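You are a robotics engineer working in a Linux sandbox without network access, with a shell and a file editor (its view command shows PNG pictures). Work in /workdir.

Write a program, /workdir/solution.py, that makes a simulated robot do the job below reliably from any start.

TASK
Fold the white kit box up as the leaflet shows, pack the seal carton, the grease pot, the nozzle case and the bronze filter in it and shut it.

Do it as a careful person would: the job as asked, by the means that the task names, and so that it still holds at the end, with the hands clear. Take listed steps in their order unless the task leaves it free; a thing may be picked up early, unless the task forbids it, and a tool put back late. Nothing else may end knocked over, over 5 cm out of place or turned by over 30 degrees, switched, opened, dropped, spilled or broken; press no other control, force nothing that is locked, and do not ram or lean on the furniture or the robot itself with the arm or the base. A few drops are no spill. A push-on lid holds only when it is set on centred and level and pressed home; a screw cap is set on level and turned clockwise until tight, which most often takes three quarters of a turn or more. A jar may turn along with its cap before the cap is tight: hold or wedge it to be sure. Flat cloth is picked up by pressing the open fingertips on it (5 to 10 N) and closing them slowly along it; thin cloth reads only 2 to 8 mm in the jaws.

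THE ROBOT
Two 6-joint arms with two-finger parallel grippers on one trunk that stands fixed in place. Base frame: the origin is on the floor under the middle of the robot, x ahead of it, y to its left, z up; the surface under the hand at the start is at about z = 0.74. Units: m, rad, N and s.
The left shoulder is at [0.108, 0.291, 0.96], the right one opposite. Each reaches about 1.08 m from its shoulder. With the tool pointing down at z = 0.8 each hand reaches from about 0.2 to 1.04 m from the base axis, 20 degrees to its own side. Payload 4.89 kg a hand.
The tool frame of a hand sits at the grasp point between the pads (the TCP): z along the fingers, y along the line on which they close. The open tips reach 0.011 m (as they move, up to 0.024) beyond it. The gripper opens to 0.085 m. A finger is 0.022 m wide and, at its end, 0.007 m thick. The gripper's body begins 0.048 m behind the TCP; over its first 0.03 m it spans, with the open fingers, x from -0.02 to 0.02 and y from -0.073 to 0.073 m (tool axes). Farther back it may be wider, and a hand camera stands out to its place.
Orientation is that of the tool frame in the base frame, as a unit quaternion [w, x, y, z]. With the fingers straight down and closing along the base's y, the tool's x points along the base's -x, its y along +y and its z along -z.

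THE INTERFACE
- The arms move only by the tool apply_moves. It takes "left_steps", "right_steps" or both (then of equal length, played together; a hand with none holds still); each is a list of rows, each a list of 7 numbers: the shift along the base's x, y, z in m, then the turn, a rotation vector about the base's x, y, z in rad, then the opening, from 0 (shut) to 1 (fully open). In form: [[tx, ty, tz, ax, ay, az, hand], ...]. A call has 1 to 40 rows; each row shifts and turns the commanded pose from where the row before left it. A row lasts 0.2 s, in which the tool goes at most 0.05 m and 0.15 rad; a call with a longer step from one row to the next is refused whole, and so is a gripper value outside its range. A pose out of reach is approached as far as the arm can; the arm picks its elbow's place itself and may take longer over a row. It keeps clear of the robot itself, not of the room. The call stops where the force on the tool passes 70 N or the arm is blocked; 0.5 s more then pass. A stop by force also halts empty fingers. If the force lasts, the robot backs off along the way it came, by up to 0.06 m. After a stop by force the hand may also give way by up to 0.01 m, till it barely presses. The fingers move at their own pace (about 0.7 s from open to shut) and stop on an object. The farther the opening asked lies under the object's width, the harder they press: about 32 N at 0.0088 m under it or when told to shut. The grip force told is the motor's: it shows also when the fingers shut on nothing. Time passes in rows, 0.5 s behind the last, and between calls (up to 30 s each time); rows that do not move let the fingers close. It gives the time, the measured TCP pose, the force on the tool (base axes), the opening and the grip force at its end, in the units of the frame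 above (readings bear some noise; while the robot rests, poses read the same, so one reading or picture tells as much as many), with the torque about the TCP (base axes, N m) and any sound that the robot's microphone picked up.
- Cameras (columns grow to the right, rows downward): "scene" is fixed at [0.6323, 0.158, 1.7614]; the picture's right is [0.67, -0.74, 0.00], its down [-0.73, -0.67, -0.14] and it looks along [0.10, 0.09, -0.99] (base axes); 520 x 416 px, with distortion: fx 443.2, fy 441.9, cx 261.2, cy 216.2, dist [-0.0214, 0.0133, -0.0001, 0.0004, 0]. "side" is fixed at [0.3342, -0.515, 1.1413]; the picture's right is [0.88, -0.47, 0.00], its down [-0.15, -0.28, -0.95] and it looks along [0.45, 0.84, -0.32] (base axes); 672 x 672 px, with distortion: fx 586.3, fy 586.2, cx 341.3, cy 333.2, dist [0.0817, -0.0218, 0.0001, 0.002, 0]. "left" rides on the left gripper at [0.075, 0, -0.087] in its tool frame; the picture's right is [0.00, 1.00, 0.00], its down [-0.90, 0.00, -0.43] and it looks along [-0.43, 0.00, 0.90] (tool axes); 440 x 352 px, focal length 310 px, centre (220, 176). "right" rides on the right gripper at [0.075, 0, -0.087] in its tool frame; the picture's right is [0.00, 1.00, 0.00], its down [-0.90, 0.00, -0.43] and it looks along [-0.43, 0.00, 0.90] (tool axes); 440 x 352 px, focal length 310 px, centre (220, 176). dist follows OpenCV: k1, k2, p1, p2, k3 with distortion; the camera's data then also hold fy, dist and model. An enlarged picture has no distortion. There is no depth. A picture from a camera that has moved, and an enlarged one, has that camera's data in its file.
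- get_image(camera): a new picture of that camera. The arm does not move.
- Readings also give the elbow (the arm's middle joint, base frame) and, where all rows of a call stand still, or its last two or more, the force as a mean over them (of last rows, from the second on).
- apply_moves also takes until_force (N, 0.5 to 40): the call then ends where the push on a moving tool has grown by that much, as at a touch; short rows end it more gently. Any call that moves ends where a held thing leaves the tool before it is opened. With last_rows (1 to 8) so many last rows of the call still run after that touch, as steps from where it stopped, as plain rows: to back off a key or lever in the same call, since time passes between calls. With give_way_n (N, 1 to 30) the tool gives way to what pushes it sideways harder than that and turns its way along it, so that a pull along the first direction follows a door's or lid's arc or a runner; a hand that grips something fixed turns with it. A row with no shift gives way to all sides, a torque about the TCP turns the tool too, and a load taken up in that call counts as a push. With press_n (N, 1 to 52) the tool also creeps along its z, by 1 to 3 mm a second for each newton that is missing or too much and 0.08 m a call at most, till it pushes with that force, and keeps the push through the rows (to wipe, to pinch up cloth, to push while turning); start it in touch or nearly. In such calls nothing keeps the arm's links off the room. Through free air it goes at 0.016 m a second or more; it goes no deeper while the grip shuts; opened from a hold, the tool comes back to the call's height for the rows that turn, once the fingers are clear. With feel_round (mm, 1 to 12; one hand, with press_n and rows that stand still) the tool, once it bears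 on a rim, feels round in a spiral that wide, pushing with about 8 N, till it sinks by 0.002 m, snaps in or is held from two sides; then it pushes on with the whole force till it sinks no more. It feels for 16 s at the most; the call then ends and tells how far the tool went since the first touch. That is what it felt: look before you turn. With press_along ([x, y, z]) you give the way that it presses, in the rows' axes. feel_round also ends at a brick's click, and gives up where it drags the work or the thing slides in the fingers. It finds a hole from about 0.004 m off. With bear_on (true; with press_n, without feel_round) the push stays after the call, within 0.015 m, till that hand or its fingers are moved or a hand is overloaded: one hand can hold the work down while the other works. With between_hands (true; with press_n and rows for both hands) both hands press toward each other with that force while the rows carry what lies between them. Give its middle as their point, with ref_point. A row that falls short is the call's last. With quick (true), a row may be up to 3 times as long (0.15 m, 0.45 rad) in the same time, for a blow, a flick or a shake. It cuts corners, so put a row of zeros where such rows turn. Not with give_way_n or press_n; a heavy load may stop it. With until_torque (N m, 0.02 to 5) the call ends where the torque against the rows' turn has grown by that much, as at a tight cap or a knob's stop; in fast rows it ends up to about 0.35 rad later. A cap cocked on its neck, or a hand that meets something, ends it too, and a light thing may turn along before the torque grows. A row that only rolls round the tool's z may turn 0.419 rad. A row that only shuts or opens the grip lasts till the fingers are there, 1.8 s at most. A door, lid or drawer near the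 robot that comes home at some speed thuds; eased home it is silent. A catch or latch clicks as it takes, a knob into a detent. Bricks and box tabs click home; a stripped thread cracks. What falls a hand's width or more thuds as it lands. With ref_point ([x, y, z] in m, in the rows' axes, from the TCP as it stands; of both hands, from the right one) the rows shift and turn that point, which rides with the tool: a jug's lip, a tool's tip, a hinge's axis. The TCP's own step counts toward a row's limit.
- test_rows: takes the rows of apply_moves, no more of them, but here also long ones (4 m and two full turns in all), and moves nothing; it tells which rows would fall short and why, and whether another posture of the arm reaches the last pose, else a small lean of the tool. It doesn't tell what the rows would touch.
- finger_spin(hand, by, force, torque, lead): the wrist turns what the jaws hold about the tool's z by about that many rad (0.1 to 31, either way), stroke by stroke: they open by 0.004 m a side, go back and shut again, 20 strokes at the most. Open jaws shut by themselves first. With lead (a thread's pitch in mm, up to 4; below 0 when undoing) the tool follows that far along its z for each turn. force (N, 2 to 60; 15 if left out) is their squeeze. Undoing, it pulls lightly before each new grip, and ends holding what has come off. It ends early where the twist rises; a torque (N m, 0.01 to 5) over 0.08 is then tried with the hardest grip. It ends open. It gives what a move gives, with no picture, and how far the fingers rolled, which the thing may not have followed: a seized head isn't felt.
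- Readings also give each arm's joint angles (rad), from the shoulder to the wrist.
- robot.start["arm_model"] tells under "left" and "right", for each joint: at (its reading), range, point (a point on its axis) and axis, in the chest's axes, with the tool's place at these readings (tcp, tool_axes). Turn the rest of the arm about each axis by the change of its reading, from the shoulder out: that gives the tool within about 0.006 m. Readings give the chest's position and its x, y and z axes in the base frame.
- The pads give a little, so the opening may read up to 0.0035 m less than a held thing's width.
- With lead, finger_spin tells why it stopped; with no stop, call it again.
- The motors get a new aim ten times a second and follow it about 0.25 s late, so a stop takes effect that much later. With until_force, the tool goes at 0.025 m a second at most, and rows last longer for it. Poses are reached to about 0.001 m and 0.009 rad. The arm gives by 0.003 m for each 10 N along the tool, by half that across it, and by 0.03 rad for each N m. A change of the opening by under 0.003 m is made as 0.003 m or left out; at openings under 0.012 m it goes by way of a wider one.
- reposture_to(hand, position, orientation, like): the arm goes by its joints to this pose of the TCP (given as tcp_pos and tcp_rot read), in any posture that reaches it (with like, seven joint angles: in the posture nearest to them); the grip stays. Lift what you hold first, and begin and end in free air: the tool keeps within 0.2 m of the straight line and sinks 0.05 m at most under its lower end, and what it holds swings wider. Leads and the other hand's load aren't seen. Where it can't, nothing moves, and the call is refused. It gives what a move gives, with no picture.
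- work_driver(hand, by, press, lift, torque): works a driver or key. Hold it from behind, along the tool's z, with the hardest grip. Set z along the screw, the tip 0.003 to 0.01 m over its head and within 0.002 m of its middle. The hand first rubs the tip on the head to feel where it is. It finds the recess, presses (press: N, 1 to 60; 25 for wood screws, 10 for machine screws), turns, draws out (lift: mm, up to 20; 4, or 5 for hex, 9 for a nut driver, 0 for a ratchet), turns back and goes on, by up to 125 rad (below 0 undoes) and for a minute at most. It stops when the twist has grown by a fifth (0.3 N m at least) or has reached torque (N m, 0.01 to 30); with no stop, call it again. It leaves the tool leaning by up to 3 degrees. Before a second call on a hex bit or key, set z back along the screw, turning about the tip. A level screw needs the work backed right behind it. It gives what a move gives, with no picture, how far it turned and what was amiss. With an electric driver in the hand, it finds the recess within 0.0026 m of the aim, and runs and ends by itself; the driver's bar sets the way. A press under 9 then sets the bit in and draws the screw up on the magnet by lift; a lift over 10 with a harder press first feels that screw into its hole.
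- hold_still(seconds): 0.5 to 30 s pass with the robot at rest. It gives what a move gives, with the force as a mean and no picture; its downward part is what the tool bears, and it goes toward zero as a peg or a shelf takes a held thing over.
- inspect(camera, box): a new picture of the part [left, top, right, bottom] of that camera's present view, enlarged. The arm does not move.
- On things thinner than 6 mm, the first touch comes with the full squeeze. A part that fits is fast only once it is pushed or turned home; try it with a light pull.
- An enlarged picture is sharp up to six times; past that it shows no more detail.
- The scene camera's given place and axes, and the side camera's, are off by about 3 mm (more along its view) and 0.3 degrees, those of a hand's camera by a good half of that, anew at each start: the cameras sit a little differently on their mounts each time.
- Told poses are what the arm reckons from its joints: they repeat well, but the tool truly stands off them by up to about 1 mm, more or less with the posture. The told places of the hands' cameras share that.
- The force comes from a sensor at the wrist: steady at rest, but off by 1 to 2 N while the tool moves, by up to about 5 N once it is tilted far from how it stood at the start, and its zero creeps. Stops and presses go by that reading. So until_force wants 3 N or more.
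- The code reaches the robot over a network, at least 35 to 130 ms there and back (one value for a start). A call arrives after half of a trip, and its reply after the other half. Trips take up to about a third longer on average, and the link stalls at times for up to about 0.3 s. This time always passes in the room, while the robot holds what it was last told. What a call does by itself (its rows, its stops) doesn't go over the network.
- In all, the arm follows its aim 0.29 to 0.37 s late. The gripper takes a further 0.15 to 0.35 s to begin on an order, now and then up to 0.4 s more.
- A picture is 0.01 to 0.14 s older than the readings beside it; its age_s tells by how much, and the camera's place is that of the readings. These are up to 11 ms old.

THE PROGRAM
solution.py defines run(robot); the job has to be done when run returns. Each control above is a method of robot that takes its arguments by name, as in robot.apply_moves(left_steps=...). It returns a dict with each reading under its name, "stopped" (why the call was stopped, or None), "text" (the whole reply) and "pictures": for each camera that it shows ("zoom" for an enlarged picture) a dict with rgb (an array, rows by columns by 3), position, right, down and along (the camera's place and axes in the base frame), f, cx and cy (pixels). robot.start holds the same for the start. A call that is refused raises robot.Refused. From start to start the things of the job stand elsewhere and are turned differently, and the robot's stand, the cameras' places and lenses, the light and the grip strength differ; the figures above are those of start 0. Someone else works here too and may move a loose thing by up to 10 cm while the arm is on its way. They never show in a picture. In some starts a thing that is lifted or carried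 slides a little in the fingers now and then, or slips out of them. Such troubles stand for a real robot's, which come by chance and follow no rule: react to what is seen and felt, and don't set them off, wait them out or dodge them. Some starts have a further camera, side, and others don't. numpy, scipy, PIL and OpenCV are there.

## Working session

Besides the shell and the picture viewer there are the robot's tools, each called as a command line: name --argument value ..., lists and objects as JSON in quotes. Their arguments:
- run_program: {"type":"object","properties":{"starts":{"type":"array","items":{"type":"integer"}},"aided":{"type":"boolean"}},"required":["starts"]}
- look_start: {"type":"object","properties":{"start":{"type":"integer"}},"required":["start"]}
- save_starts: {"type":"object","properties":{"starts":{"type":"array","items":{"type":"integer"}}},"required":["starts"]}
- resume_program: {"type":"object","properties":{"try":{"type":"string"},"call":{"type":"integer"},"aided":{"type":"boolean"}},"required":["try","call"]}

Start 0 reads:
time_s: 0.0
left_tcp_pos: [0.5714, 0.4673, 1.0682]
left_tcp_rot: [0.0, 0.0, 1.0, 0.0]
left_ft_force: [0.0, 0.0, 0.0]
left_ft_torque: [0.0, 0.0, 0.0]
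left_finger_gap: 0.0851
left_grip_force: 0.1
left_joint angles: [-0.356, 0.026, 0.0, 1.737, 1.761, 1.571, -0.356]
left_elbow: [0.0729, 0.4169, 1.3851]
right_tcp_pos: [0.5565, -0.0647, 1.0709]
right_tcp_rot: [0.0, 0.0, 1.0, 0.0]
right_ft_force: [0.0, 0.0, 0.0]
right_ft_torque: [0.0, 0.0, 0.0]
right_finger_gap: 0.0851
right_grip_force: 0.0
right_joint angles: [0.4, 0.257, 0.0, 1.463, 1.719, 1.571, 0.4]
right_elbow: [0.1569, -0.3709, 1.3711]
chest position: [-0.0001, -0.0001, 0.96]
chest axes: [[1.0, 0.0, 0.0], [0.0, 1.0, 0.0], [0.0, 0.0, 1.0]]
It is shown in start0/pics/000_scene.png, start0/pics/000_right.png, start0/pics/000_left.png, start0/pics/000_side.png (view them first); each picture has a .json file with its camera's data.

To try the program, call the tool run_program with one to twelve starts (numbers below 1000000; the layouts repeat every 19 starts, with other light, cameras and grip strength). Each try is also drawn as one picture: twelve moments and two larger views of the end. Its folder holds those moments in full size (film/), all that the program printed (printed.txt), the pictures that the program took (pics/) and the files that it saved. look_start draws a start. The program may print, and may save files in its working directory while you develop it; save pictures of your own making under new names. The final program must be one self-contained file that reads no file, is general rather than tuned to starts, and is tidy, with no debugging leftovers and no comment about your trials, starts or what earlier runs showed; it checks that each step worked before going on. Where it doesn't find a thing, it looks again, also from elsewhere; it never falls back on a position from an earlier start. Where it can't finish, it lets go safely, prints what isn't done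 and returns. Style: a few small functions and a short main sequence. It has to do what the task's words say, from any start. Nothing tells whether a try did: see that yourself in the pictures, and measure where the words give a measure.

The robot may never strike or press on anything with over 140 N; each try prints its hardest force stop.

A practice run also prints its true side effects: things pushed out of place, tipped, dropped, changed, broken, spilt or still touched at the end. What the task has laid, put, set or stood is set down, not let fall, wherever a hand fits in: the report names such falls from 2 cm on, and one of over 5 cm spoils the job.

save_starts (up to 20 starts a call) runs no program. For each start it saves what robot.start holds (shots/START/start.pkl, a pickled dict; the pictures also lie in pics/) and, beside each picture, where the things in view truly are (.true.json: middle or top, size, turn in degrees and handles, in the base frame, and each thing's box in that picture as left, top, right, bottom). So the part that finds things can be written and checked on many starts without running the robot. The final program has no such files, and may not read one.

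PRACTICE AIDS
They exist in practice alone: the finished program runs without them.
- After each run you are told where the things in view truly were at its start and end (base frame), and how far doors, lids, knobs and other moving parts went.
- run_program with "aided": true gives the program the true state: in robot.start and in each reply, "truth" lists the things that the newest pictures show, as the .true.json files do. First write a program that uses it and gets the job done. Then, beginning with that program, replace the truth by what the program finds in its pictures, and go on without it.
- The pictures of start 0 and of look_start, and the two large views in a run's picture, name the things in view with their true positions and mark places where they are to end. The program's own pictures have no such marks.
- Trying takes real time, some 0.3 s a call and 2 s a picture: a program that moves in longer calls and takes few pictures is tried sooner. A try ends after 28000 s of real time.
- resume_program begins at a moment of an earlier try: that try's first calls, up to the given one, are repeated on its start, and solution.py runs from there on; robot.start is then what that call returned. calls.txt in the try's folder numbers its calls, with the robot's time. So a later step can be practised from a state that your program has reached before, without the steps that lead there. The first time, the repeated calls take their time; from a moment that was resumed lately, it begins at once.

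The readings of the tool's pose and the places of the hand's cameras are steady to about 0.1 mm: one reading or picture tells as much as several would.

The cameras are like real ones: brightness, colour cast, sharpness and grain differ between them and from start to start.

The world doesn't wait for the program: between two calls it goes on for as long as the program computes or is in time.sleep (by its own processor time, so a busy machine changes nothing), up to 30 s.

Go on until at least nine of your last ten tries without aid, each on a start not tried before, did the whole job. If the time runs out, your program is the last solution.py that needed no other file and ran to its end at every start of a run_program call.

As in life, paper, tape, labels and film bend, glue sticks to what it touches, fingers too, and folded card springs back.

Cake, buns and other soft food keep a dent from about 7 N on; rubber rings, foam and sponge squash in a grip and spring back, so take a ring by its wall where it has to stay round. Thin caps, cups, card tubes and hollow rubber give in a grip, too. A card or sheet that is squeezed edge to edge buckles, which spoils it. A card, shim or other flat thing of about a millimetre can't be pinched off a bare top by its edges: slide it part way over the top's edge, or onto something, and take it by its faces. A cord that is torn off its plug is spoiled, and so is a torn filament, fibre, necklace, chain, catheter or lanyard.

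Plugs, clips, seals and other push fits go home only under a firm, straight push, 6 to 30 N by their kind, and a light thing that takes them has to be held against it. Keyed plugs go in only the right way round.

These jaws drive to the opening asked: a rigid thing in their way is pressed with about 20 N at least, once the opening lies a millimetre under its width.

```bash
cd /workdir; ls -laR . | head -50; for f in start0/pics/*.json; do echo $f; cat $f; echo; done; nproc; free -g; python3 --version; pip list 2>/dev/null
```

```text
.:
total 16
drwxr-xr-x  4 agent agent 4096 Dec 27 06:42 .
drwxr-xr-x 22 root  root  4096 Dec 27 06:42 ..
drwxr-xr-x  2 agent agent 4096 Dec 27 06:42 pics
drwxr-xr-x  3 agent agent 4096 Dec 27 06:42 start0

./pics:
total 8
drwxr-xr-x 2 agent agent 4096 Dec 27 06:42 .
drwxr-xr-x 4 agent agent 4096 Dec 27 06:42 ..

./start0:
total 12
drwxr-xr-x 3 agent agent 4096 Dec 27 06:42 .
drwxr-xr-x 4 agent agent 4096 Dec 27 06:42 ..
drwxr-xr-x 2 agent agent 4096 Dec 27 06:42 pics

./start0/pics:
total 1404
drwxr-xr-x 2 agent agent   4096 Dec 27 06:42 .
drwxr-xr-x 3 agent agent   4096 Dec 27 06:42 ..
-rw-r--r-- 1 agent agent    194 Jan  1  1970 000_left.json
-rw-r--r-- 1 agent agent 180254 Jan  1  1970 000_left.png
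-rw-r--r-- 1 agent agent    194 Jan  1  1970 000_right.json
-rw-r--r-- 1 agent agent 224565 Jan  1  1970 000_right.png
-rw-r--r-- 1 agent agent    275 Jan  1  1970 000_scene.json
-rw-r--r-- 1 agent agent 371729 Jan  1  1970 000_scene.png
-rw-r--r-- 1 agent agent    275 Jan  1  1970 000_side.json
-rw-r--r-- 1 agent agent 626865 Jan  1  1970 000_side.png
start0/pics/000_left.json
{"position": [0.4971, 0.467, 1.1555], "right": [0.0002, 1.0, 0.0003], "down": [0.9026, -0.0003, 0.4303], "along": [0.4303, 0.0002, -0.9026], "f": 309.7, "cx": 220.0, "cy": 176.0, "age_s": 0.049}
start0/pics/000_right.json
{"position": [0.4814, -0.0643, 1.1583], "right": [-0.0011, 1.0, -0.0005], "down": [0.9031, 0.0011, 0.4294], "along": [0.4294, 0.0, -0.9031], "f": 309.7, "cx": 220.0, "cy": 176.0, "age_s": 0.045}
start0/pics/000_scene.json
{"position": [0.6323, 0.158, 1.7614], "right": [0.6733, -0.7394, 0.0], "down": [-0.7322, -0.6668, -0.139], "along": [0.1028, 0.0936, -0.9903], "f": 443.2, "cx": 261.2, "cy": 216.2, "fy": 441.9, "dist": [-0.0214, 0.0133, -0.0001, 0.0004, 0], "model": "radial", "age_s": 0.058}
start0/pics/000_side.json
{"position": [0.3342, -0.515, 1.1413], "right": [0.8824, -0.4705, 0.0], "down": [-0.1515, -0.2841, -0.9468], "along": [0.4454, 0.8354, -0.3219], "f": 586.3, "cx": 341.3, "cy": 333.2, "fy": 586.2, "dist": [0.0817, -0.0218, 0.0001, 0.002, 0], "model": "radial", "age_s": 0.071}
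2
               total        used        free      shared  buff/cache   available
Mem:               3           0           3           0           0           3
Swap:              0           0           0
Python 3.13.15
```

View /workdir/start0/pics/000_scene.png

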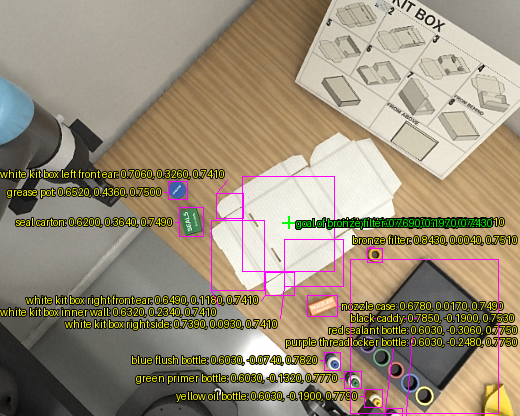

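View /workdir/start0/pics/000_side.png

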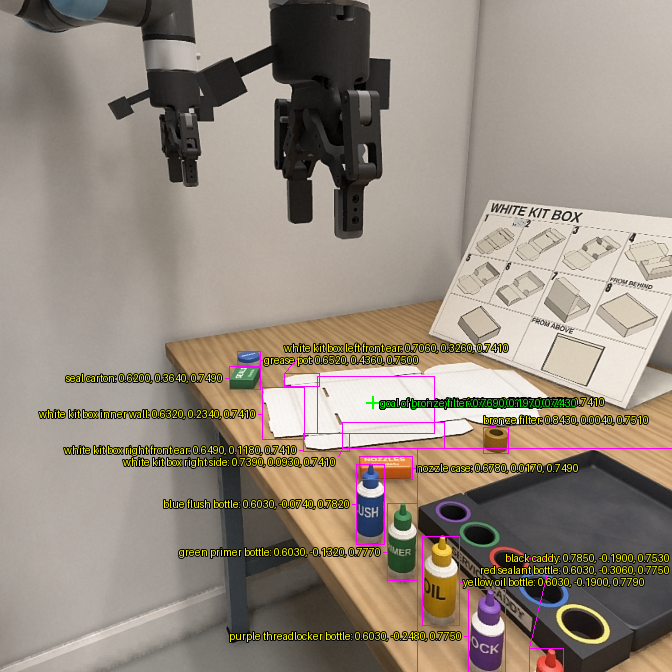

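View /workdir/start0/pics/000_left.png

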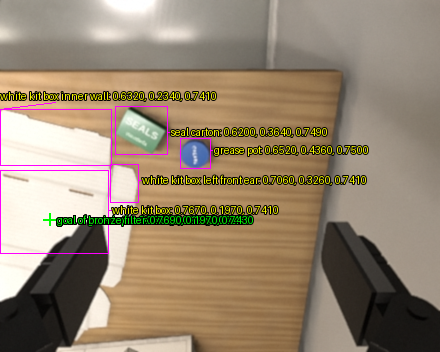

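View /workdir/start0/pics/000_right.png

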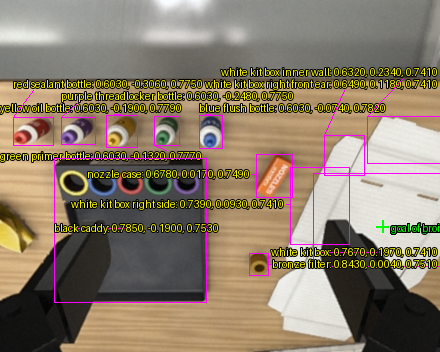

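save_starts --starts '[0,1,2,3,4,5,6,7,8,9,10,11,12,13,14,15,16,17,18]'

```text
shots/0: start.pkl, pics/000_scene.true.json, pics/000_right.true.json, pics/000_left.true.json, pics/000_side.true.json
shots/1: start.pkl, pics/000_scene.true.json, pics/000_right.true.json, pics/000_left.true.json, pics/000_side.true.json
shots/2: start.pkl, pics/000_scene.true.json, pics/000_right.true.json, pics/000_left.true.json, pics/000_side.true.json
shots/3: start.pkl, pics/000_scene.true.json, pics/000_right.true.json, pics/000_left.true.json, pics/000_side.true.json
shots/4: start.pkl, pics/000_scene.true.json, pics/000_right.true.json, pics/000_left.true.json, pics/000_side.true.json
shots/5: start.pkl, pics/000_scene.true.json, pics/000_right.true.json, pics/000_left.true.json, pics/000_side.true.json
shots/6: start.pkl, pics/000_scene.true.json, pics/000_right.true.json, pics/000_left.true.json, pics/000_side.true.json
shots/7: start.pkl, pics/000_scene.true.json, pics/000_right.true.json, pics/000_left.true.json, pics/000_side.true.json
shots/8: start.pkl, pics/000_scene.true.json, pics/000_right.true.json, pics/000_left.true.json, pics/000_side.true.json
shots/9: start.pkl, pics/000_scene.true.json, pics/000_right.true.json, pics/000_left.true.json, pics/000_side.true.json
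shots/10: start.pkl, pics/000_scene.true.json, pics/000_right.true.json, pics/000_left.true.json, pics/000_side.true.json
shots/11: start.pkl, pics/000_scene.true.json, pics/000_right.true.json, pics/000_left.true.json, pics/000_side.true.json
shots/12: start.pkl, pics/000_scene.true.json, pics/000_right.true.json, pics/000_left.true.json, pics/000_side.true.json
shots/13: start.pkl, pics/000_scene.true.json, pics/000_right.true.json, pics/000_left.true.json, pics/000_side.true.json
shots/14: start.pkl, pics/000_scene.true.json, pics/000_right.true.json, pics/000_left.true.json, pics/000_side.true.json
shots/15: start.pkl, pics/000_scene.true.json, pics/000_right.true.json, pics/000_left.true.json, pics/000_side.true.json
shots/16: start.pkl, pics/000_scene.true.json, pics/000_right.true.json, pics/000_left.true.json, pics/000_side.true.json
shots/17: start.pkl, pics/000_scene.true.json, pics/000_right.true.json, pics/000_left.true.json, pics/000_side.true.json
shots/18: start.pkl, pics/000_scene.true.json, pics/000_right.true.json, pics/000_left.true.json, pics/000_side.true.json
```

```bash
cd /workdir; ls shots/0 shots/0/pics; python3 -c "
import json,pickle
print(json.dumps(json.load(open('shots/0/pics/000_scene.true.json')),indent=None))
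d=pickle.load(open('shots/0/start.pkl','rb'))
for k,v in d.items():
    if k=='pictures':
        for c,p in v.items(): print(c,{kk:(vv if kk!='rgb' else vv.shape) for kk,vv in p.items()})
    else: print(k,v)
"; python3 -c "import cv2,scipy,numpy,PIL;print(cv2.__version__,scipy.__version__,numpy.__version__,PIL.__version__)"; python3 -c "import matplotlib; print(matplotlib.__version__)"; python3 -c "import mujoco"
```

```text
shots/0:
pics
start.pkl

shots/0/pics:
000_left.json
000_left.png
000_left.true.json
000_right.json
000_right.png
000_right.true.json
000_scene.json
000_scene.png
000_scene.true.json
000_side.json
000_side.png
000_side.true.json
{"time_s": 0.0, "things": [{"name": "white kit box", "centre": [0.767, 0.197, 0.741], "size": [0.173, 0.138, 0.003], "yaw": -105.0, "tilt": 0, "foot_top_z": [0.74, 0.743], "box": [242, 176, 334, 271]}, {"name": "seal carton", "centre": [0.62, 0.364, 0.749], "size": [0.056, 0.04, 0.018], "yaw": 58.0, "tilt": 0, "foot_top_z": [0.74, 0.758], "box": [179, 207, 203, 236]}, {"name": "white kit box inside", "top": [0.769, 0.197, 0.743], "size": [0.146, 0.101], "yaw": -105.0}, {"name": "grease pot", "centre": [0.652, 0.436, 0.75], "size": [0.038, 0.038, 0.02], "yaw": 3.0, "tilt": 0, "foot_top_z": [0.74, 0.76], "box": [168, 181, 187, 199]}, {"name": "nozzle case", "centre": [0.678, 0.017, 0.749], "size": [0.062, 0.026, 0.018], "yaw": -26.0, "tilt": 0, "foot_top_z": [0.74, 0.758], "box": [307, 295, 337, 316]}, {"name": "bronze filter", "centre": [0.843, 0.004, 0.751], "size": [0.029, 0.029, 0.022], "yaw": 7.0, "tilt": 0, "foot_top_z": [0.74, 0.762], "box": [367, 248, 382, 262]}, {"name": "blue flush bottle", "centre": [0.603, -0.074, 0.782], "size": [0.027, 0.027, 0.084], "yaw": 22.0, "tilt": 0, "foot_top_z": [0.74, 0.824], "box": [324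, 352, 340, 370]}, {"name": "green primer bottle", "centre": [0.603, -0.132, 0.777], "size": [0.026, 0.026, 0.074], "yaw": 22.0, "tilt": 0, "foot_top_z": [0.74, 0.814], "box": [344, 371, 361, 388]}, {"name": "yellow oil bottle", "centre": [0.603, -0.19, 0.779], "size": [0.026, 0.026, 0.078], "yaw": 22.0, "tilt": 0, "foot_top_z": [0.74, 0.818], "box": [364, 389, 382, 407]}, {"name": "purple threadlocker bottle", "centre": [0.603, -0.248, 0.775], "size": [0.024, 0.024, 0.07], "yaw": 22.0, "tilt": 0, "foot_top_z": [0.74, 0.81], "box": [385, 408, 402, 426]}, {"name": "white kit box left front ear", "centre": [0.706, 0.326, 0.741], "handles": [[0.684, 0.323, 0.741]], "moves": "turns", "axis": [0.26, 0.96, 0.0], "pivot": [0.732, 0.32, 0.741], "now": -0.0, "shut_open": [90.0, 0.0], "box": [216, 193, 243, 218]}, {"name": "white kit box right front ear", "centre": [0.649, 0.118, 0.741], "handles": [[0.63, 0.127, 0.741]], "moves": "turns", "axis": [0.26, 0.96, 0.0], "pivot": [0.675, 0.11, 0.741], "now": -0.0, "shut_open": [90.0, 0.0], "box": [265, 272, 294, 295]}, {"name": "red sealant bottle", "centre": [0.603, -0.306, 0.775], "size": [0.023, 0.023, 0.07], "yaw": 22.0, "tilt": 0, "foot_top_z": [0.74, 0.81], "box": [405, 426, 419, 434]}, {"name": "black caddy", "centre": [0.785, -0.19, 0.753], "size": [0.262, 0.206, 0.026], "yaw": 0.0, "tilt": 0, "foot_top_z": [0.74, 0.766], "box": [350, 259, 498, 413]}, {"name": "white kit box inner wall", "centre": [0.632, 0.234, 0.741], "handles": [[0.619, 0.238, 0.741]], "moves": "turns", "axis": [0.26, 0.96, 0.0], "pivot": [0.652, 0.229, 0.741], "now": 0.0, "shut_open": [90.0, 0.0], "box": [211, 220, 264, 290]}, {"name": "white kit box right side", "centre": [0.739, 0.093, 0.741], "moves": "turns", "axis": [-0.96, 0.26, 0.0], "pivot": [0.744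, 0.114, 0.741], "now": 0.0, "shut_open": [90.0, 0.0], "box": [284, 239, 343, 286]}]}
stopped None
text time_s: 0.0
left_tcp_pos: [0.5714, 0.4673, 1.0682]
left_tcp_rot: [0.0, 0.0, 1.0, 0.0]
left_ft_force: [0.0, 0.0, 0.0]
left_ft_torque: [0.0, 0.0, 0.0]
left_finger_gap: 0.0851
left_grip_force: 0.1
left_joint angles: [-0.356, 0.026, 0.0, 1.737, 1.761, 1.571, -0.356]
left_elbow: [0.0729, 0.4169, 1.3851]
right_tcp_pos: [0.5565, -0.0647, 1.0709]
right_tcp_rot: [0.0, 0.0, 1.0, 0.0]
right_ft_force: [0.0, 0.0, 0.0]
right_ft_torque: [0.0, 0.0, 0.0]
right_finger_gap: 0.0851
right_grip_force: 0.0
right_joint angles: [0.4, 0.257, 0.0, 1.463, 1.719, 1.571, 0.4]
right_elbow: [0.1569, -0.3709, 1.3711]
chest position: [-0.0001, -0.0001, 0.96]
chest axes: [[1.0, 0.0, 0.0], [0.0, 1.0, 0.0], [0.0, 0.0, 1.0]]
time_s 0.0
left_tcp_pos [0.5714, 0.4673, 1.0682]
left_tcp_rot [0.0, 0.0, 1.0, 0.0]
left_ft_force [0.0, 0.0, 0.0]
left_ft_torque [0.0, 0.0, 0.0]
left_finger_gap 0.0851
left_grip_force 0.1
left_joint angles [-0.356, 0.026, 0.0, 1.737, 1.761, 1.571, -0.356]
left_elbow [0.0729, 0.4169, 1.3851]
right_tcp_pos [0.5565, -0.0647, 1.0709]
right_tcp_rot [0.0, 0.0, 1.0, 0.0]
right_ft_force [0.0, 0.0, 0.0]
right_ft_torque [0.0, 0.0, 0.0]
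right_finger_gap 0.0851
right_grip_force 0.0
right_joint angles [0.4, 0.257, 0.0, 1.463, 1.719, 1.571, 0.4]
right_elbow [0.1569, -0.3709, 1.3711]
chest position [-0.0001, -0.0001, 0.96]
chest axes [[1.0, 0.0, 0.0], [0.0, 1.0, 0.0], [0.0, 0.0, 1.0]]
scene {'position': array([0.6323, 0.158 , 1.7614]), 'right': array([ 0.6733, -0.7394,  0.    ]), 'down': array([-0.7322, -0.6668, -0.139 ]), 'along': array([ 0.1028,  0.0936, -0.9903]), 'f': 443.2, 'cx': 261.2, 'cy': 216.2, 'fy': 441.9, 'dist': array([-0.0214,  0.0133, -0.0001,  0.0004,  0.    ]), 'model': 'radial', 'age_s': 0.058, 'rgb': (416, 520, 3)}
right {'position': array([ 0.4814, -0.0643,  1.1583]), 'right': array([-1.1e-03,  1.0e+00, -5.0e-04]), 'down': array([0.9031, 0.0011, 0.4294]), 'along': array([ 0.4294,  0.    , -0.9031]), 'f': 309.7, 'cx': 220.0, 'cy': 176.0, 'age_s': 0.045, 'rgb': (352, 440, 3)}
left {'position': array([0.4971, 0.467 , 1.1555]), 'right': array([2.e-04, 1.e+00, 3.e-04]), 'down': array([ 9.026e-01, -3.000e-04,  4.303e-01]), 'along': array([ 4.303e-01,  2.000e-04, -9.026e-01]), 'f': 309.7, 'cx': 220.0, 'cy': 176.0, 'age_s': 0.049, 'rgb': (352, 440, 3)}
side {'position': array([ 0.3342, -0.515 ,  1.1413]), 'right': array([ 0.8824, -0.4705,  0.    ]), 'down': array([-0.1515, -0.2841, -0.9468]), 'along': array([ 0.4454,  0.8354, -0.3219]), 'f': 586.3, 'cx': 341.3, 'cy': 333.2, 'fy': 586.2, 'dist': array([ 0.0817, -0.0218,  0.0001,  0.002 ,  0.    ]), 'model': 'radial', 'age_s': 0.071, 'rgb': (672, 672, 3)}
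arm_model {'left': {'at': [-0.35605, 0.02601, 0.0, 1.73573, 1.76174, 1.57097, -0.35657], 'range': [[-2.96706, 2.96706], [-1.65806, 1.95477], [0.0, 0.0], [0.03491, 2.86234], [-1.15192, 4.76475], [-2.96706, 2.96706], [-3.05433, 3.05433]], 'point': [[0.06, 0.42, 0.0], [0.1081, 0.2907, 0.0], [0.1081, 0.2907, 0.0], [0.0728, 0.4173, 0.4249], [0.4335, 0.5514, 0.3504], [0.4778, 0.4324, 0.3504], [0.5715, 0.4673, 0.2504]], 'axis': [[0.0, 0.0, -1.0], [-0.3486, 0.9373, 0.0], [0.0, 0.0, 0.0], [-0.3486, 0.9373, 0.0], [0.3486, -0.9373, 0.0], [0.9373, 0.3486, -0.0001], [0.0001, -0.0001, 1.0]], 'slides': [False, False, False, False, False, False, False], 'tcp': [0.5715, 0.4673, 0.1084], 'tool_axes': [[-1.0, 0.0005, 0.0001], [0.0005, 1.0, 0.0001], [-0.0001, 0.0001, -1.0]]}, 'right': {'at': [0.39985, 0.25726, 0.0, 1.46241, 1.7188, 1.57115, 0.39916], 'range': [[-2.96706, 2.96706], [-1.65806, 1.95477], [0.0, 0.0], [0.03491, 2.86234], [-1.15192, 4.76475], [-2.96706, 2.96706], [-3.05433, 3.05433]], 'point': [[0.06, -0.42, 0.0], [0.0063, -0.2929, 0.0], [0.0063, -0.2929, 0.0], [0.1569, -0.3715, 0.411], [0.514, -0.2206, 0.3529], [0.4645, -0.1036, 0.3529], [0.5566, -0.0647, 0.2529]], 'axis': [[0.0, 0.0, 1.0], [-0.3892, 0.9211, 0.0], [0.0, 0.0, 0.0], [-0.3892, 0.9211, 0.0], [0.3892, -0.9211, 0.0], [-0.9211, -0.3892, 0.0007], [-0.0005, -0.0007, -1.0]], 'slides': [False, False, False, False, False, False, False], 'tcp': [0.5565, -0.0648, 0.1108], 'tool_axes': [[-1.0, -0.0006, 0.0005], [-0.0006, 1.0, -0.0007], [-0.0005, -0.0007, -1.0]]}}
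4.12.0 1.16.1 2.3.5 12.3.0Traceback (most recent call last):
  File "<string>", line 1, in <module>
    import matplotlib; print(matplotlib.__version__)
    ^^^^^^^^^^^^^^^^^
ModuleNotFoundError: No module named 'matplotlib'
```

```bash
cd /workdir; python3 -c "import mujoco; print(mujoco.__version__)"; mkdir -p work; cat > work/mont.py <<'E'
import pickle, numpy as np, cv2, json
ims=[]
for s in range(19):
    d=pickle.load(open(f'shots/{s}/start.pkl','rb'))
    im=d['pictures']['scene']['rgb'][:,:,::-1].copy()
    print(s,im.shape,list(d['pictures']),d['pictures']['scene']['position'],d['left_tcp_pos'],d['right_tcp_pos'])
    im=cv2.resize(im,(520,416))
    cv2.putText(im,str(s),(5,25),0,1,(0,0,255),2)
    ims.append(im)
ims.append(ims[0]*0)
for k in range(2):
    sub=ims[k*10:k*10+10]+[ims[0]*0]*2
    cv2.imwrite(f'work/m{k}.png',np.vstack([np.hstack(sub[i*4:i*4+4]) for i in range(3)]))
for s in range(19):
    T={}
    for c in ['scene','side','left','right']:
        for t in json.load(open(f'shots/{s}/pics/000_{c}.true.json'))['things']: T[t['name']]=t
    print('--',s)
    for n in ['white kit box','white kit box inside','seal carton','grease pot','nozzle case','bronze filter']:
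        t=T.get(n)
        if t: print('   ',n,t.get('centre',t.get('top')),t['size'],t['yaw'])
    print('   ',[ (n,T[n].get('centre')) for n in T if not n.startswith('white kit') and 'bottle' not in n and n not in ['seal carton','grease pot','nozzle case','bronze filter']])
E
python3 work/mont.py
```

```text
3.10.0
0 (416, 520, 3) ['scene', 'right', 'left', 'side'] [0.6323 0.158  1.7614] [0.5714, 0.4673, 1.0682] [0.5565, -0.0647, 1.0709]
1 (416, 520, 3) ['scene', 'right', 'left', 'side'] [0.3076 0.0472 2.0405] [0.6647, 0.3952, 1.0554] [0.5568, -0.0587, 0.9968]
2 (416, 520, 3) ['scene', 'right', 'left', 'side'] [0.3861 0.1717 1.7652] [0.5887, 0.4599, 0.9822] [0.5603, -0.014, 1.0744]
3 (416, 520, 3) ['scene', 'right', 'left', 'side'] [0.4514 0.2069 1.762 ] [0.4835, 0.4296, 1.0193] [0.557, -0.0624, 1.0239]
4 (416, 520, 3) ['scene', 'right', 'left', 'side'] [0.53   0.2284 1.7936] [0.45, 0.334, 1.0176] [0.5595, -0.0294, 0.9896]
5 (416, 520, 3) ['scene', 'right', 'left', 'side'] [0.4125 0.4102 1.7342] [0.4386, 0.4671, 1.0375] [0.6007, -0.053, 1.0209]
6 (416, 520, 3) ['scene', 'right', 'left', 'side'] [0.3357 0.0107 1.7542] [0.4759, 0.3794, 1.0331] [0.5596, -0.035, 1.0342]
7 (416, 520, 3) ['scene', 'right', 'left', 'side'] [0.6729 0.066  1.7207] [0.5274, 0.2872, 1.0501] [0.5431, -0.1397, 1.0689]
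8 (416, 520, 3) ['scene', 'right', 'left', 'side'] [0.5673 0.2518 1.7383] [0.5318, 0.3768, 0.9943] [0.5928, -0.0882, 0.9786]
9 (416, 520, 3) ['scene', 'right', 'left', 'side'] [0.3802 0.0766 1.7643] [0.5716, 0.4263, 1.0152] [0.5594, -0.0369, 1.0586]
10 (416, 520, 3) ['scene', 'right', 'left', 'side'] [0.3943 0.2477 1.8066] [0.4547, 0.46, 1.0054] [0.5602, 0.0212, 1.0444]
11 (416, 520, 3) ['scene', 'right', 'left', 'side'] [0.5502 0.0455 1.7849] [0.4484, 0.3366, 1.0521] [0.6037, -0.1151, 1.042]
12 (416, 520, 3) ['scene', 'right', 'left', 'side'] [0.4698 0.0681 1.7764] [0.5031, 0.4058, 1.0277] [0.648, -0.0422, 0.9713]
13 (416, 520, 3) ['scene', 'right', 'left', 'side'] [0.6645 0.3524 1.7158] [0.6217, 0.4045, 1.0325] [0.5565, -0.0671, 1.0735]
14 (416, 520, 3) ['scene', 'right', 'left', 'side'] [0.5654 0.2641 1.8174] [0.5216, 0.3542, 1.0745] [0.6424, -0.0796, 0.9954]
15 (416, 520, 3) ['scene', 'right', 'left', 'side'] [ 0.6311 -0.0081  1.7515] [0.5629, 0.3331, 0.9862] [0.5517, -0.0989, 1.0689]
16 (416, 520, 3) ['scene', 'right', 'left', 'side'] [0.6553 0.0018 1.7896] [0.5521, 0.3824, 1.0652] [0.5566, -0.0657, 1.0516]
17 (416, 520, 3) ['scene', 'right', 'left', 'side'] [0.1597 0.0403 2.0327] [0.5941, 0.3727, 1.0442] [0.5403, -0.1485, 1.0712]
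18 (416, 520, 3) ['scene', 'right', 'left', 'side'] [0.3237 0.1163 2.0114] [0.6613, 0.4247, 1.0113] [0.5583, -0.0553, 1.0607]
-- 0
    white kit box [0.767, 0.197, 0.741] [0.173, 0.138, 0.003] -105.0
    white kit box inside [0.769, 0.197, 0.743] [0.146, 0.101] -105.0
    seal carton [0.62, 0.364, 0.749] [0.056, 0.04, 0.018] 58.0
    grease pot [0.652, 0.436, 0.75] [0.038, 0.038, 0.02] 3.0
    nozzle case [0.678, 0.017, 0.749] [0.062, 0.026, 0.018] -26.0
    bronze filter [0.843, 0.004, 0.751] [0.029, 0.029, 0.022] 7.0
    [('black caddy', [0.785, -0.19, 0.753])]
-- 1
    white kit box [0.673, 0.153, 0.741] [0.173, 0.138, 0.003] -117.0
    white kit box inside [0.674, 0.153, 0.743] [0.146, 0.101] -117.0
    seal carton [0.888, 0.272, 0.749] [0.056, 0.04, 0.018] 16.0
    grease pot [0.634, 0.423, 0.75] [0.038, 0.038, 0.02] 2.0
    nozzle case [0.572, -0.04, 0.749] [0.062, 0.026, 0.018] -50.0
    bronze filter [0.679, -0.049, 0.751] [0.029, 0.029, 0.022] -1.0
    [('black caddy', [0.735, -0.24, 0.753])]
-- 2
    white kit box [0.66, 0.184, 0.741] [0.173, 0.138, 0.003] -87.0
    white kit box inside [0.662, 0.184, 0.743] [0.146, 0.101] -87.0
    seal carton [0.603, 0.348, 0.749] [0.056, 0.04, 0.018] 41.0
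    grease pot [0.544, 0.423, 0.75] [0.038, 0.038, 0.02] 160.0
    nozzle case [0.755, -0.027, 0.749] [0.062, 0.026, 0.018] -154.0
    bronze filter [0.603, -0.001, 0.751] [0.029, 0.029, 0.022] 156.0
    []
-- 3
    white kit box [0.56, 0.115, 0.741] [0.173, 0.138, 0.003] -75.0
    white kit box inside [0.561, 0.116, 0.743] [0.146, 0.101] -75.0
    seal carton [0.511, 0.365, 0.749] [0.056, 0.04, 0.018] 91.0
    grease pot [0.409, 0.296, 0.75] [0.038, 0.038, 0.02] -128.0
    nozzle case [0.596, -0.065, 0.749] [0.062, 0.026, 0.018] -88.0
    bronze filter [0.529, -0.059, 0.751] [0.029, 0.029, 0.022] 28.0
    [('black caddy', [0.585, -0.24, 0.753])]
-- 4
    white kit box [0.675, 0.186, 0.741] [0.173, 0.138, 0.003] -93.0
    white kit box inside [0.677, 0.186, 0.743] [0.146, 0.101] -93.0
    seal carton [0.583, 0.409, 0.749] [0.056, 0.04, 0.018] 168.0
    grease pot [0.53, 0.321, 0.75] [0.038, 0.038, 0.02] -32.0
    nozzle case [0.597, -0.019, 0.749] [0.062, 0.026, 0.018] 96.0
    bronze filter [0.713, -0.102, 0.751] [0.029, 0.029, 0.022] -120.0
    []
-- 5
    white kit box [0.63, 0.208, 0.741] [0.173, 0.138, 0.003] -68.0
    white kit box inside [0.631, 0.209, 0.743] [0.146, 0.101] -68.0
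    seal carton [0.555, 0.422, 0.749] [0.056, 0.04, 0.018] 85.0
    grease pot [0.678, 0.416, 0.75] [0.038, 0.038, 0.02] 35.0
    nozzle case [0.505, 0.003, 0.749] [0.062, 0.026, 0.018] 152.0
    bronze filter [0.575, -0.045, 0.751] [0.029, 0.029, 0.022] -18.0
    [('black caddy', [0.685, -0.19, 0.753])]
-- 6
    white kit box [0.507, 0.195, 0.741] [0.173, 0.138, 0.003] -90.0
    white kit box inside [0.509, 0.195, 0.743] [0.146, 0.101] -90.0
    seal carton [0.558, 0.423, 0.749] [0.056, 0.04, 0.018] 97.0
    grease pot [0.456, 0.372, 0.75] [0.038, 0.038, 0.02] 35.0
    nozzle case [0.618, 0.023, 0.749] [0.062, 0.026, 0.018] -130.0
    bronze filter [0.458, 0.002, 0.751] [0.029, 0.029, 0.022] -62.0
    [('black caddy', [0.635, -0.19, 0.753])]
-- 7
    white kit box [0.647, 0.076, 0.741] [0.173, 0.138, 0.003] -101.0
    white kit box inside [0.649, 0.076, 0.743] [0.146, 0.101] -101.0
    seal carton [0.645, 0.393, 0.749] [0.056, 0.04, 0.018] -2.0
    grease pot [0.7, 0.288, 0.75] [0.038, 0.038, 0.02] 132.0
    nozzle case [0.506, -0.065, 0.749] [0.062, 0.026, 0.018] -21.0
    bronze filter [0.76, -0.071, 0.753] [0.029, 0.029, 0.022] 65.0
    [('black caddy', [0.685, -0.24, 0.753])]
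-- 8
    white kit box [0.683, 0.107, 0.741] [0.173, 0.138, 0.003] -107.0
    white kit box inside [0.685, 0.107, 0.743] [0.146, 0.101] -107.0
    seal carton [0.654, 0.416, 0.749] [0.056, 0.04, 0.018] -110.0
    grease pot [0.752, 0.343, 0.75] [0.038, 0.038, 0.02] 106.0
    nozzle case [0.579, -0.064, 0.749] [0.062, 0.026, 0.018] -173.0
    bronze filter [0.759, -0.074, 0.751] [0.029, 0.029, 0.022] -104.0
    [('black caddy', [0.685, -0.24, 0.753])]
-- 9
    white kit box [0.632, 0.184, 0.741] [0.173, 0.138, 0.003] -74.0
    white kit box inside [0.634, 0.185, 0.743] [0.146, 0.101] -74.0
    seal carton [0.645, 0.409, 0.749] [0.056, 0.04, 0.018] 7.0
    grease pot [0.538, 0.413, 0.75] [0.038, 0.038, 0.02] 145.0
    nozzle case [0.69, -0.025, 0.749] [0.062, 0.026, 0.018] -8.0
    bronze filter [0.48, 0.005, 0.751] [0.029, 0.029, 0.022] -107.0
    [('black caddy', [0.685, -0.19, 0.753])]
-- 10
    white kit box [0.595, 0.221, 0.741] [0.173, 0.138, 0.003] -111.0
    white kit box inside [0.597, 0.22, 0.743] [0.146, 0.101] -111.0
    seal carton [0.552, 0.472, 0.749] [0.056, 0.04, 0.018] 57.0
    grease pot [0.425, 0.298, 0.75] [0.038, 0.038, 0.02] -54.0
    nozzle case [0.675, 0.017, 0.749] [0.062, 0.026, 0.018] 176.0
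    bronze filter [0.473, 0.016, 0.751] [0.029, 0.029, 0.022] -85.0
    []
-- 11
    white kit box [0.597, 0.115, 0.741] [0.173, 0.138, 0.003] -112.0
    white kit box inside [0.598, 0.114, 0.743] [0.146, 0.101] -112.0
    seal carton [0.728, 0.293, 0.749] [0.056, 0.04, 0.018] -79.0
    grease pot [0.54, 0.336, 0.75] [0.038, 0.038, 0.02] 171.0
    nozzle case [0.592, -0.083, 0.749] [0.062, 0.026, 0.018] 5.0
    bronze filter [0.717, -0.048, 0.754] [0.029, 0.029, 0.022] -162.0
    [('black caddy', [0.685, -0.24, 0.753])]
-- 12
    white kit box [0.605, 0.115, 0.742] [0.173, 0.138, 0.003] -83.0
    white kit box inside [0.607, 0.115, 0.743] [0.146, 0.101] -83.0
    seal carton [0.507, 0.319, 0.749] [0.056, 0.04, 0.018] -40.0
    grease pot [0.563, 0.433, 0.75] [0.038, 0.038, 0.02] 145.0
    nozzle case [0.623, -0.034, 0.749] [0.062, 0.026, 0.018] 20.0
    bronze filter [0.437, 0.051, 0.753] [0.029, 0.029, 0.022] -130.0
    [('black caddy', [0.635, -0.19, 0.753])]
-- 13
    white kit box [0.837, 0.146, 0.742] [0.173, 0.138, 0.003] 71.0
    white kit box inside [0.835, 0.147, 0.743] [0.146, 0.101] 71.0
    seal carton [0.692, 0.394, 0.749] [0.056, 0.04, 0.018] 32.0
    grease pot [0.901, 0.353, 0.75] [0.038, 0.038, 0.02] 134.0
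    nozzle case [0.683, -0.038, 0.749] [0.062, 0.026, 0.018] 120.0
    bronze filter [0.792, -0.012, 0.751] [0.029, 0.029, 0.022] 145.0
    []
-- 14
    white kit box [0.707, 0.187, 0.741] [0.173, 0.138, 0.003] -93.0
    white kit box inside [0.709, 0.187, 0.743] [0.146, 0.101] -93.0
    seal carton [0.729, 0.395, 0.749] [0.056, 0.04, 0.018] 36.0
    grease pot [0.558, 0.447, 0.75] [0.038, 0.038, 0.02] -159.0
    nozzle case [0.54, 0.001, 0.749] [0.062, 0.026, 0.018] -64.0
    bronze filter [0.595, -0.074, 0.751] [0.029, 0.029, 0.022] -8.0
    [('black caddy', [0.735, -0.24, 0.753])]
-- 15
    white kit box [0.724, 0.149, 0.741] [0.173, 0.138, 0.003] -57.0
    white kit box inside [0.725, 0.149, 0.743] [0.146, 0.101] -57.0
    seal carton [0.624, 0.361, 0.749] [0.056, 0.04, 0.018] -20.0
    grease pot [0.753, 0.409, 0.75] [0.038, 0.038, 0.02] -43.0
    nozzle case [0.707, -0.032, 0.751] [0.062, 0.026, 0.018] 66.0
    bronze filter [0.82, -0.014, 0.751] [0.029, 0.029, 0.022] -148.0
    []
-- 16
    white kit box [0.658, 0.165, 0.741] [0.173, 0.138, 0.003] -81.0
    white kit box inside [0.659, 0.165, 0.743] [0.146, 0.101] -81.0
    seal carton [0.609, 0.364, 0.749] [0.056, 0.04, 0.018] 140.0
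    grease pot [0.787, 0.354, 0.75] [0.038, 0.038, 0.02] 123.0
    nozzle case [0.74, -0.039, 0.749] [0.062, 0.026, 0.018] -138.0
    bronze filter [0.874, -0.071, 0.751] [0.029, 0.029, 0.022] 142.0
    []
-- 17
    white kit box [0.583, 0.12, 0.742] [0.173, 0.138, 0.003] -103.0
    white kit box inside [0.585, 0.12, 0.743] [0.146, 0.101] -103.0
    seal carton [0.771, 0.373, 0.749] [0.056, 0.04, 0.018] -167.0
    grease pot [0.549, 0.325, 0.75] [0.038, 0.038, 0.02] 158.0
    nozzle case [0.641, -0.082, 0.749] [0.062, 0.026, 0.018] -134.0
    bronze filter [0.517, -0.045, 0.751] [0.029, 0.029, 0.022] -103.0
    [('black caddy', [0.685, -0.24, 0.753])]
-- 18
    white kit box [0.665, 0.146, 0.741] [0.173, 0.138, 0.003] -96.0
    white kit box inside [0.667, 0.145, 0.743] [0.146, 0.101] -96.0
    seal carton [0.789, 0.395, 0.749] [0.056, 0.04, 0.018] 85.0
    grease pot [0.798, 0.299, 0.75] [0.038, 0.038, 0.02] -1.0
    nozzle case [0.572, -0.006, 0.749] [0.062, 0.026, 0.018] -49.0
    bronze filter [0.7, -0.01, 0.751] [0.029, 0.029, 0.022] -74.0
    [('black caddy', [0.735, -0.19, 0.753])]
```

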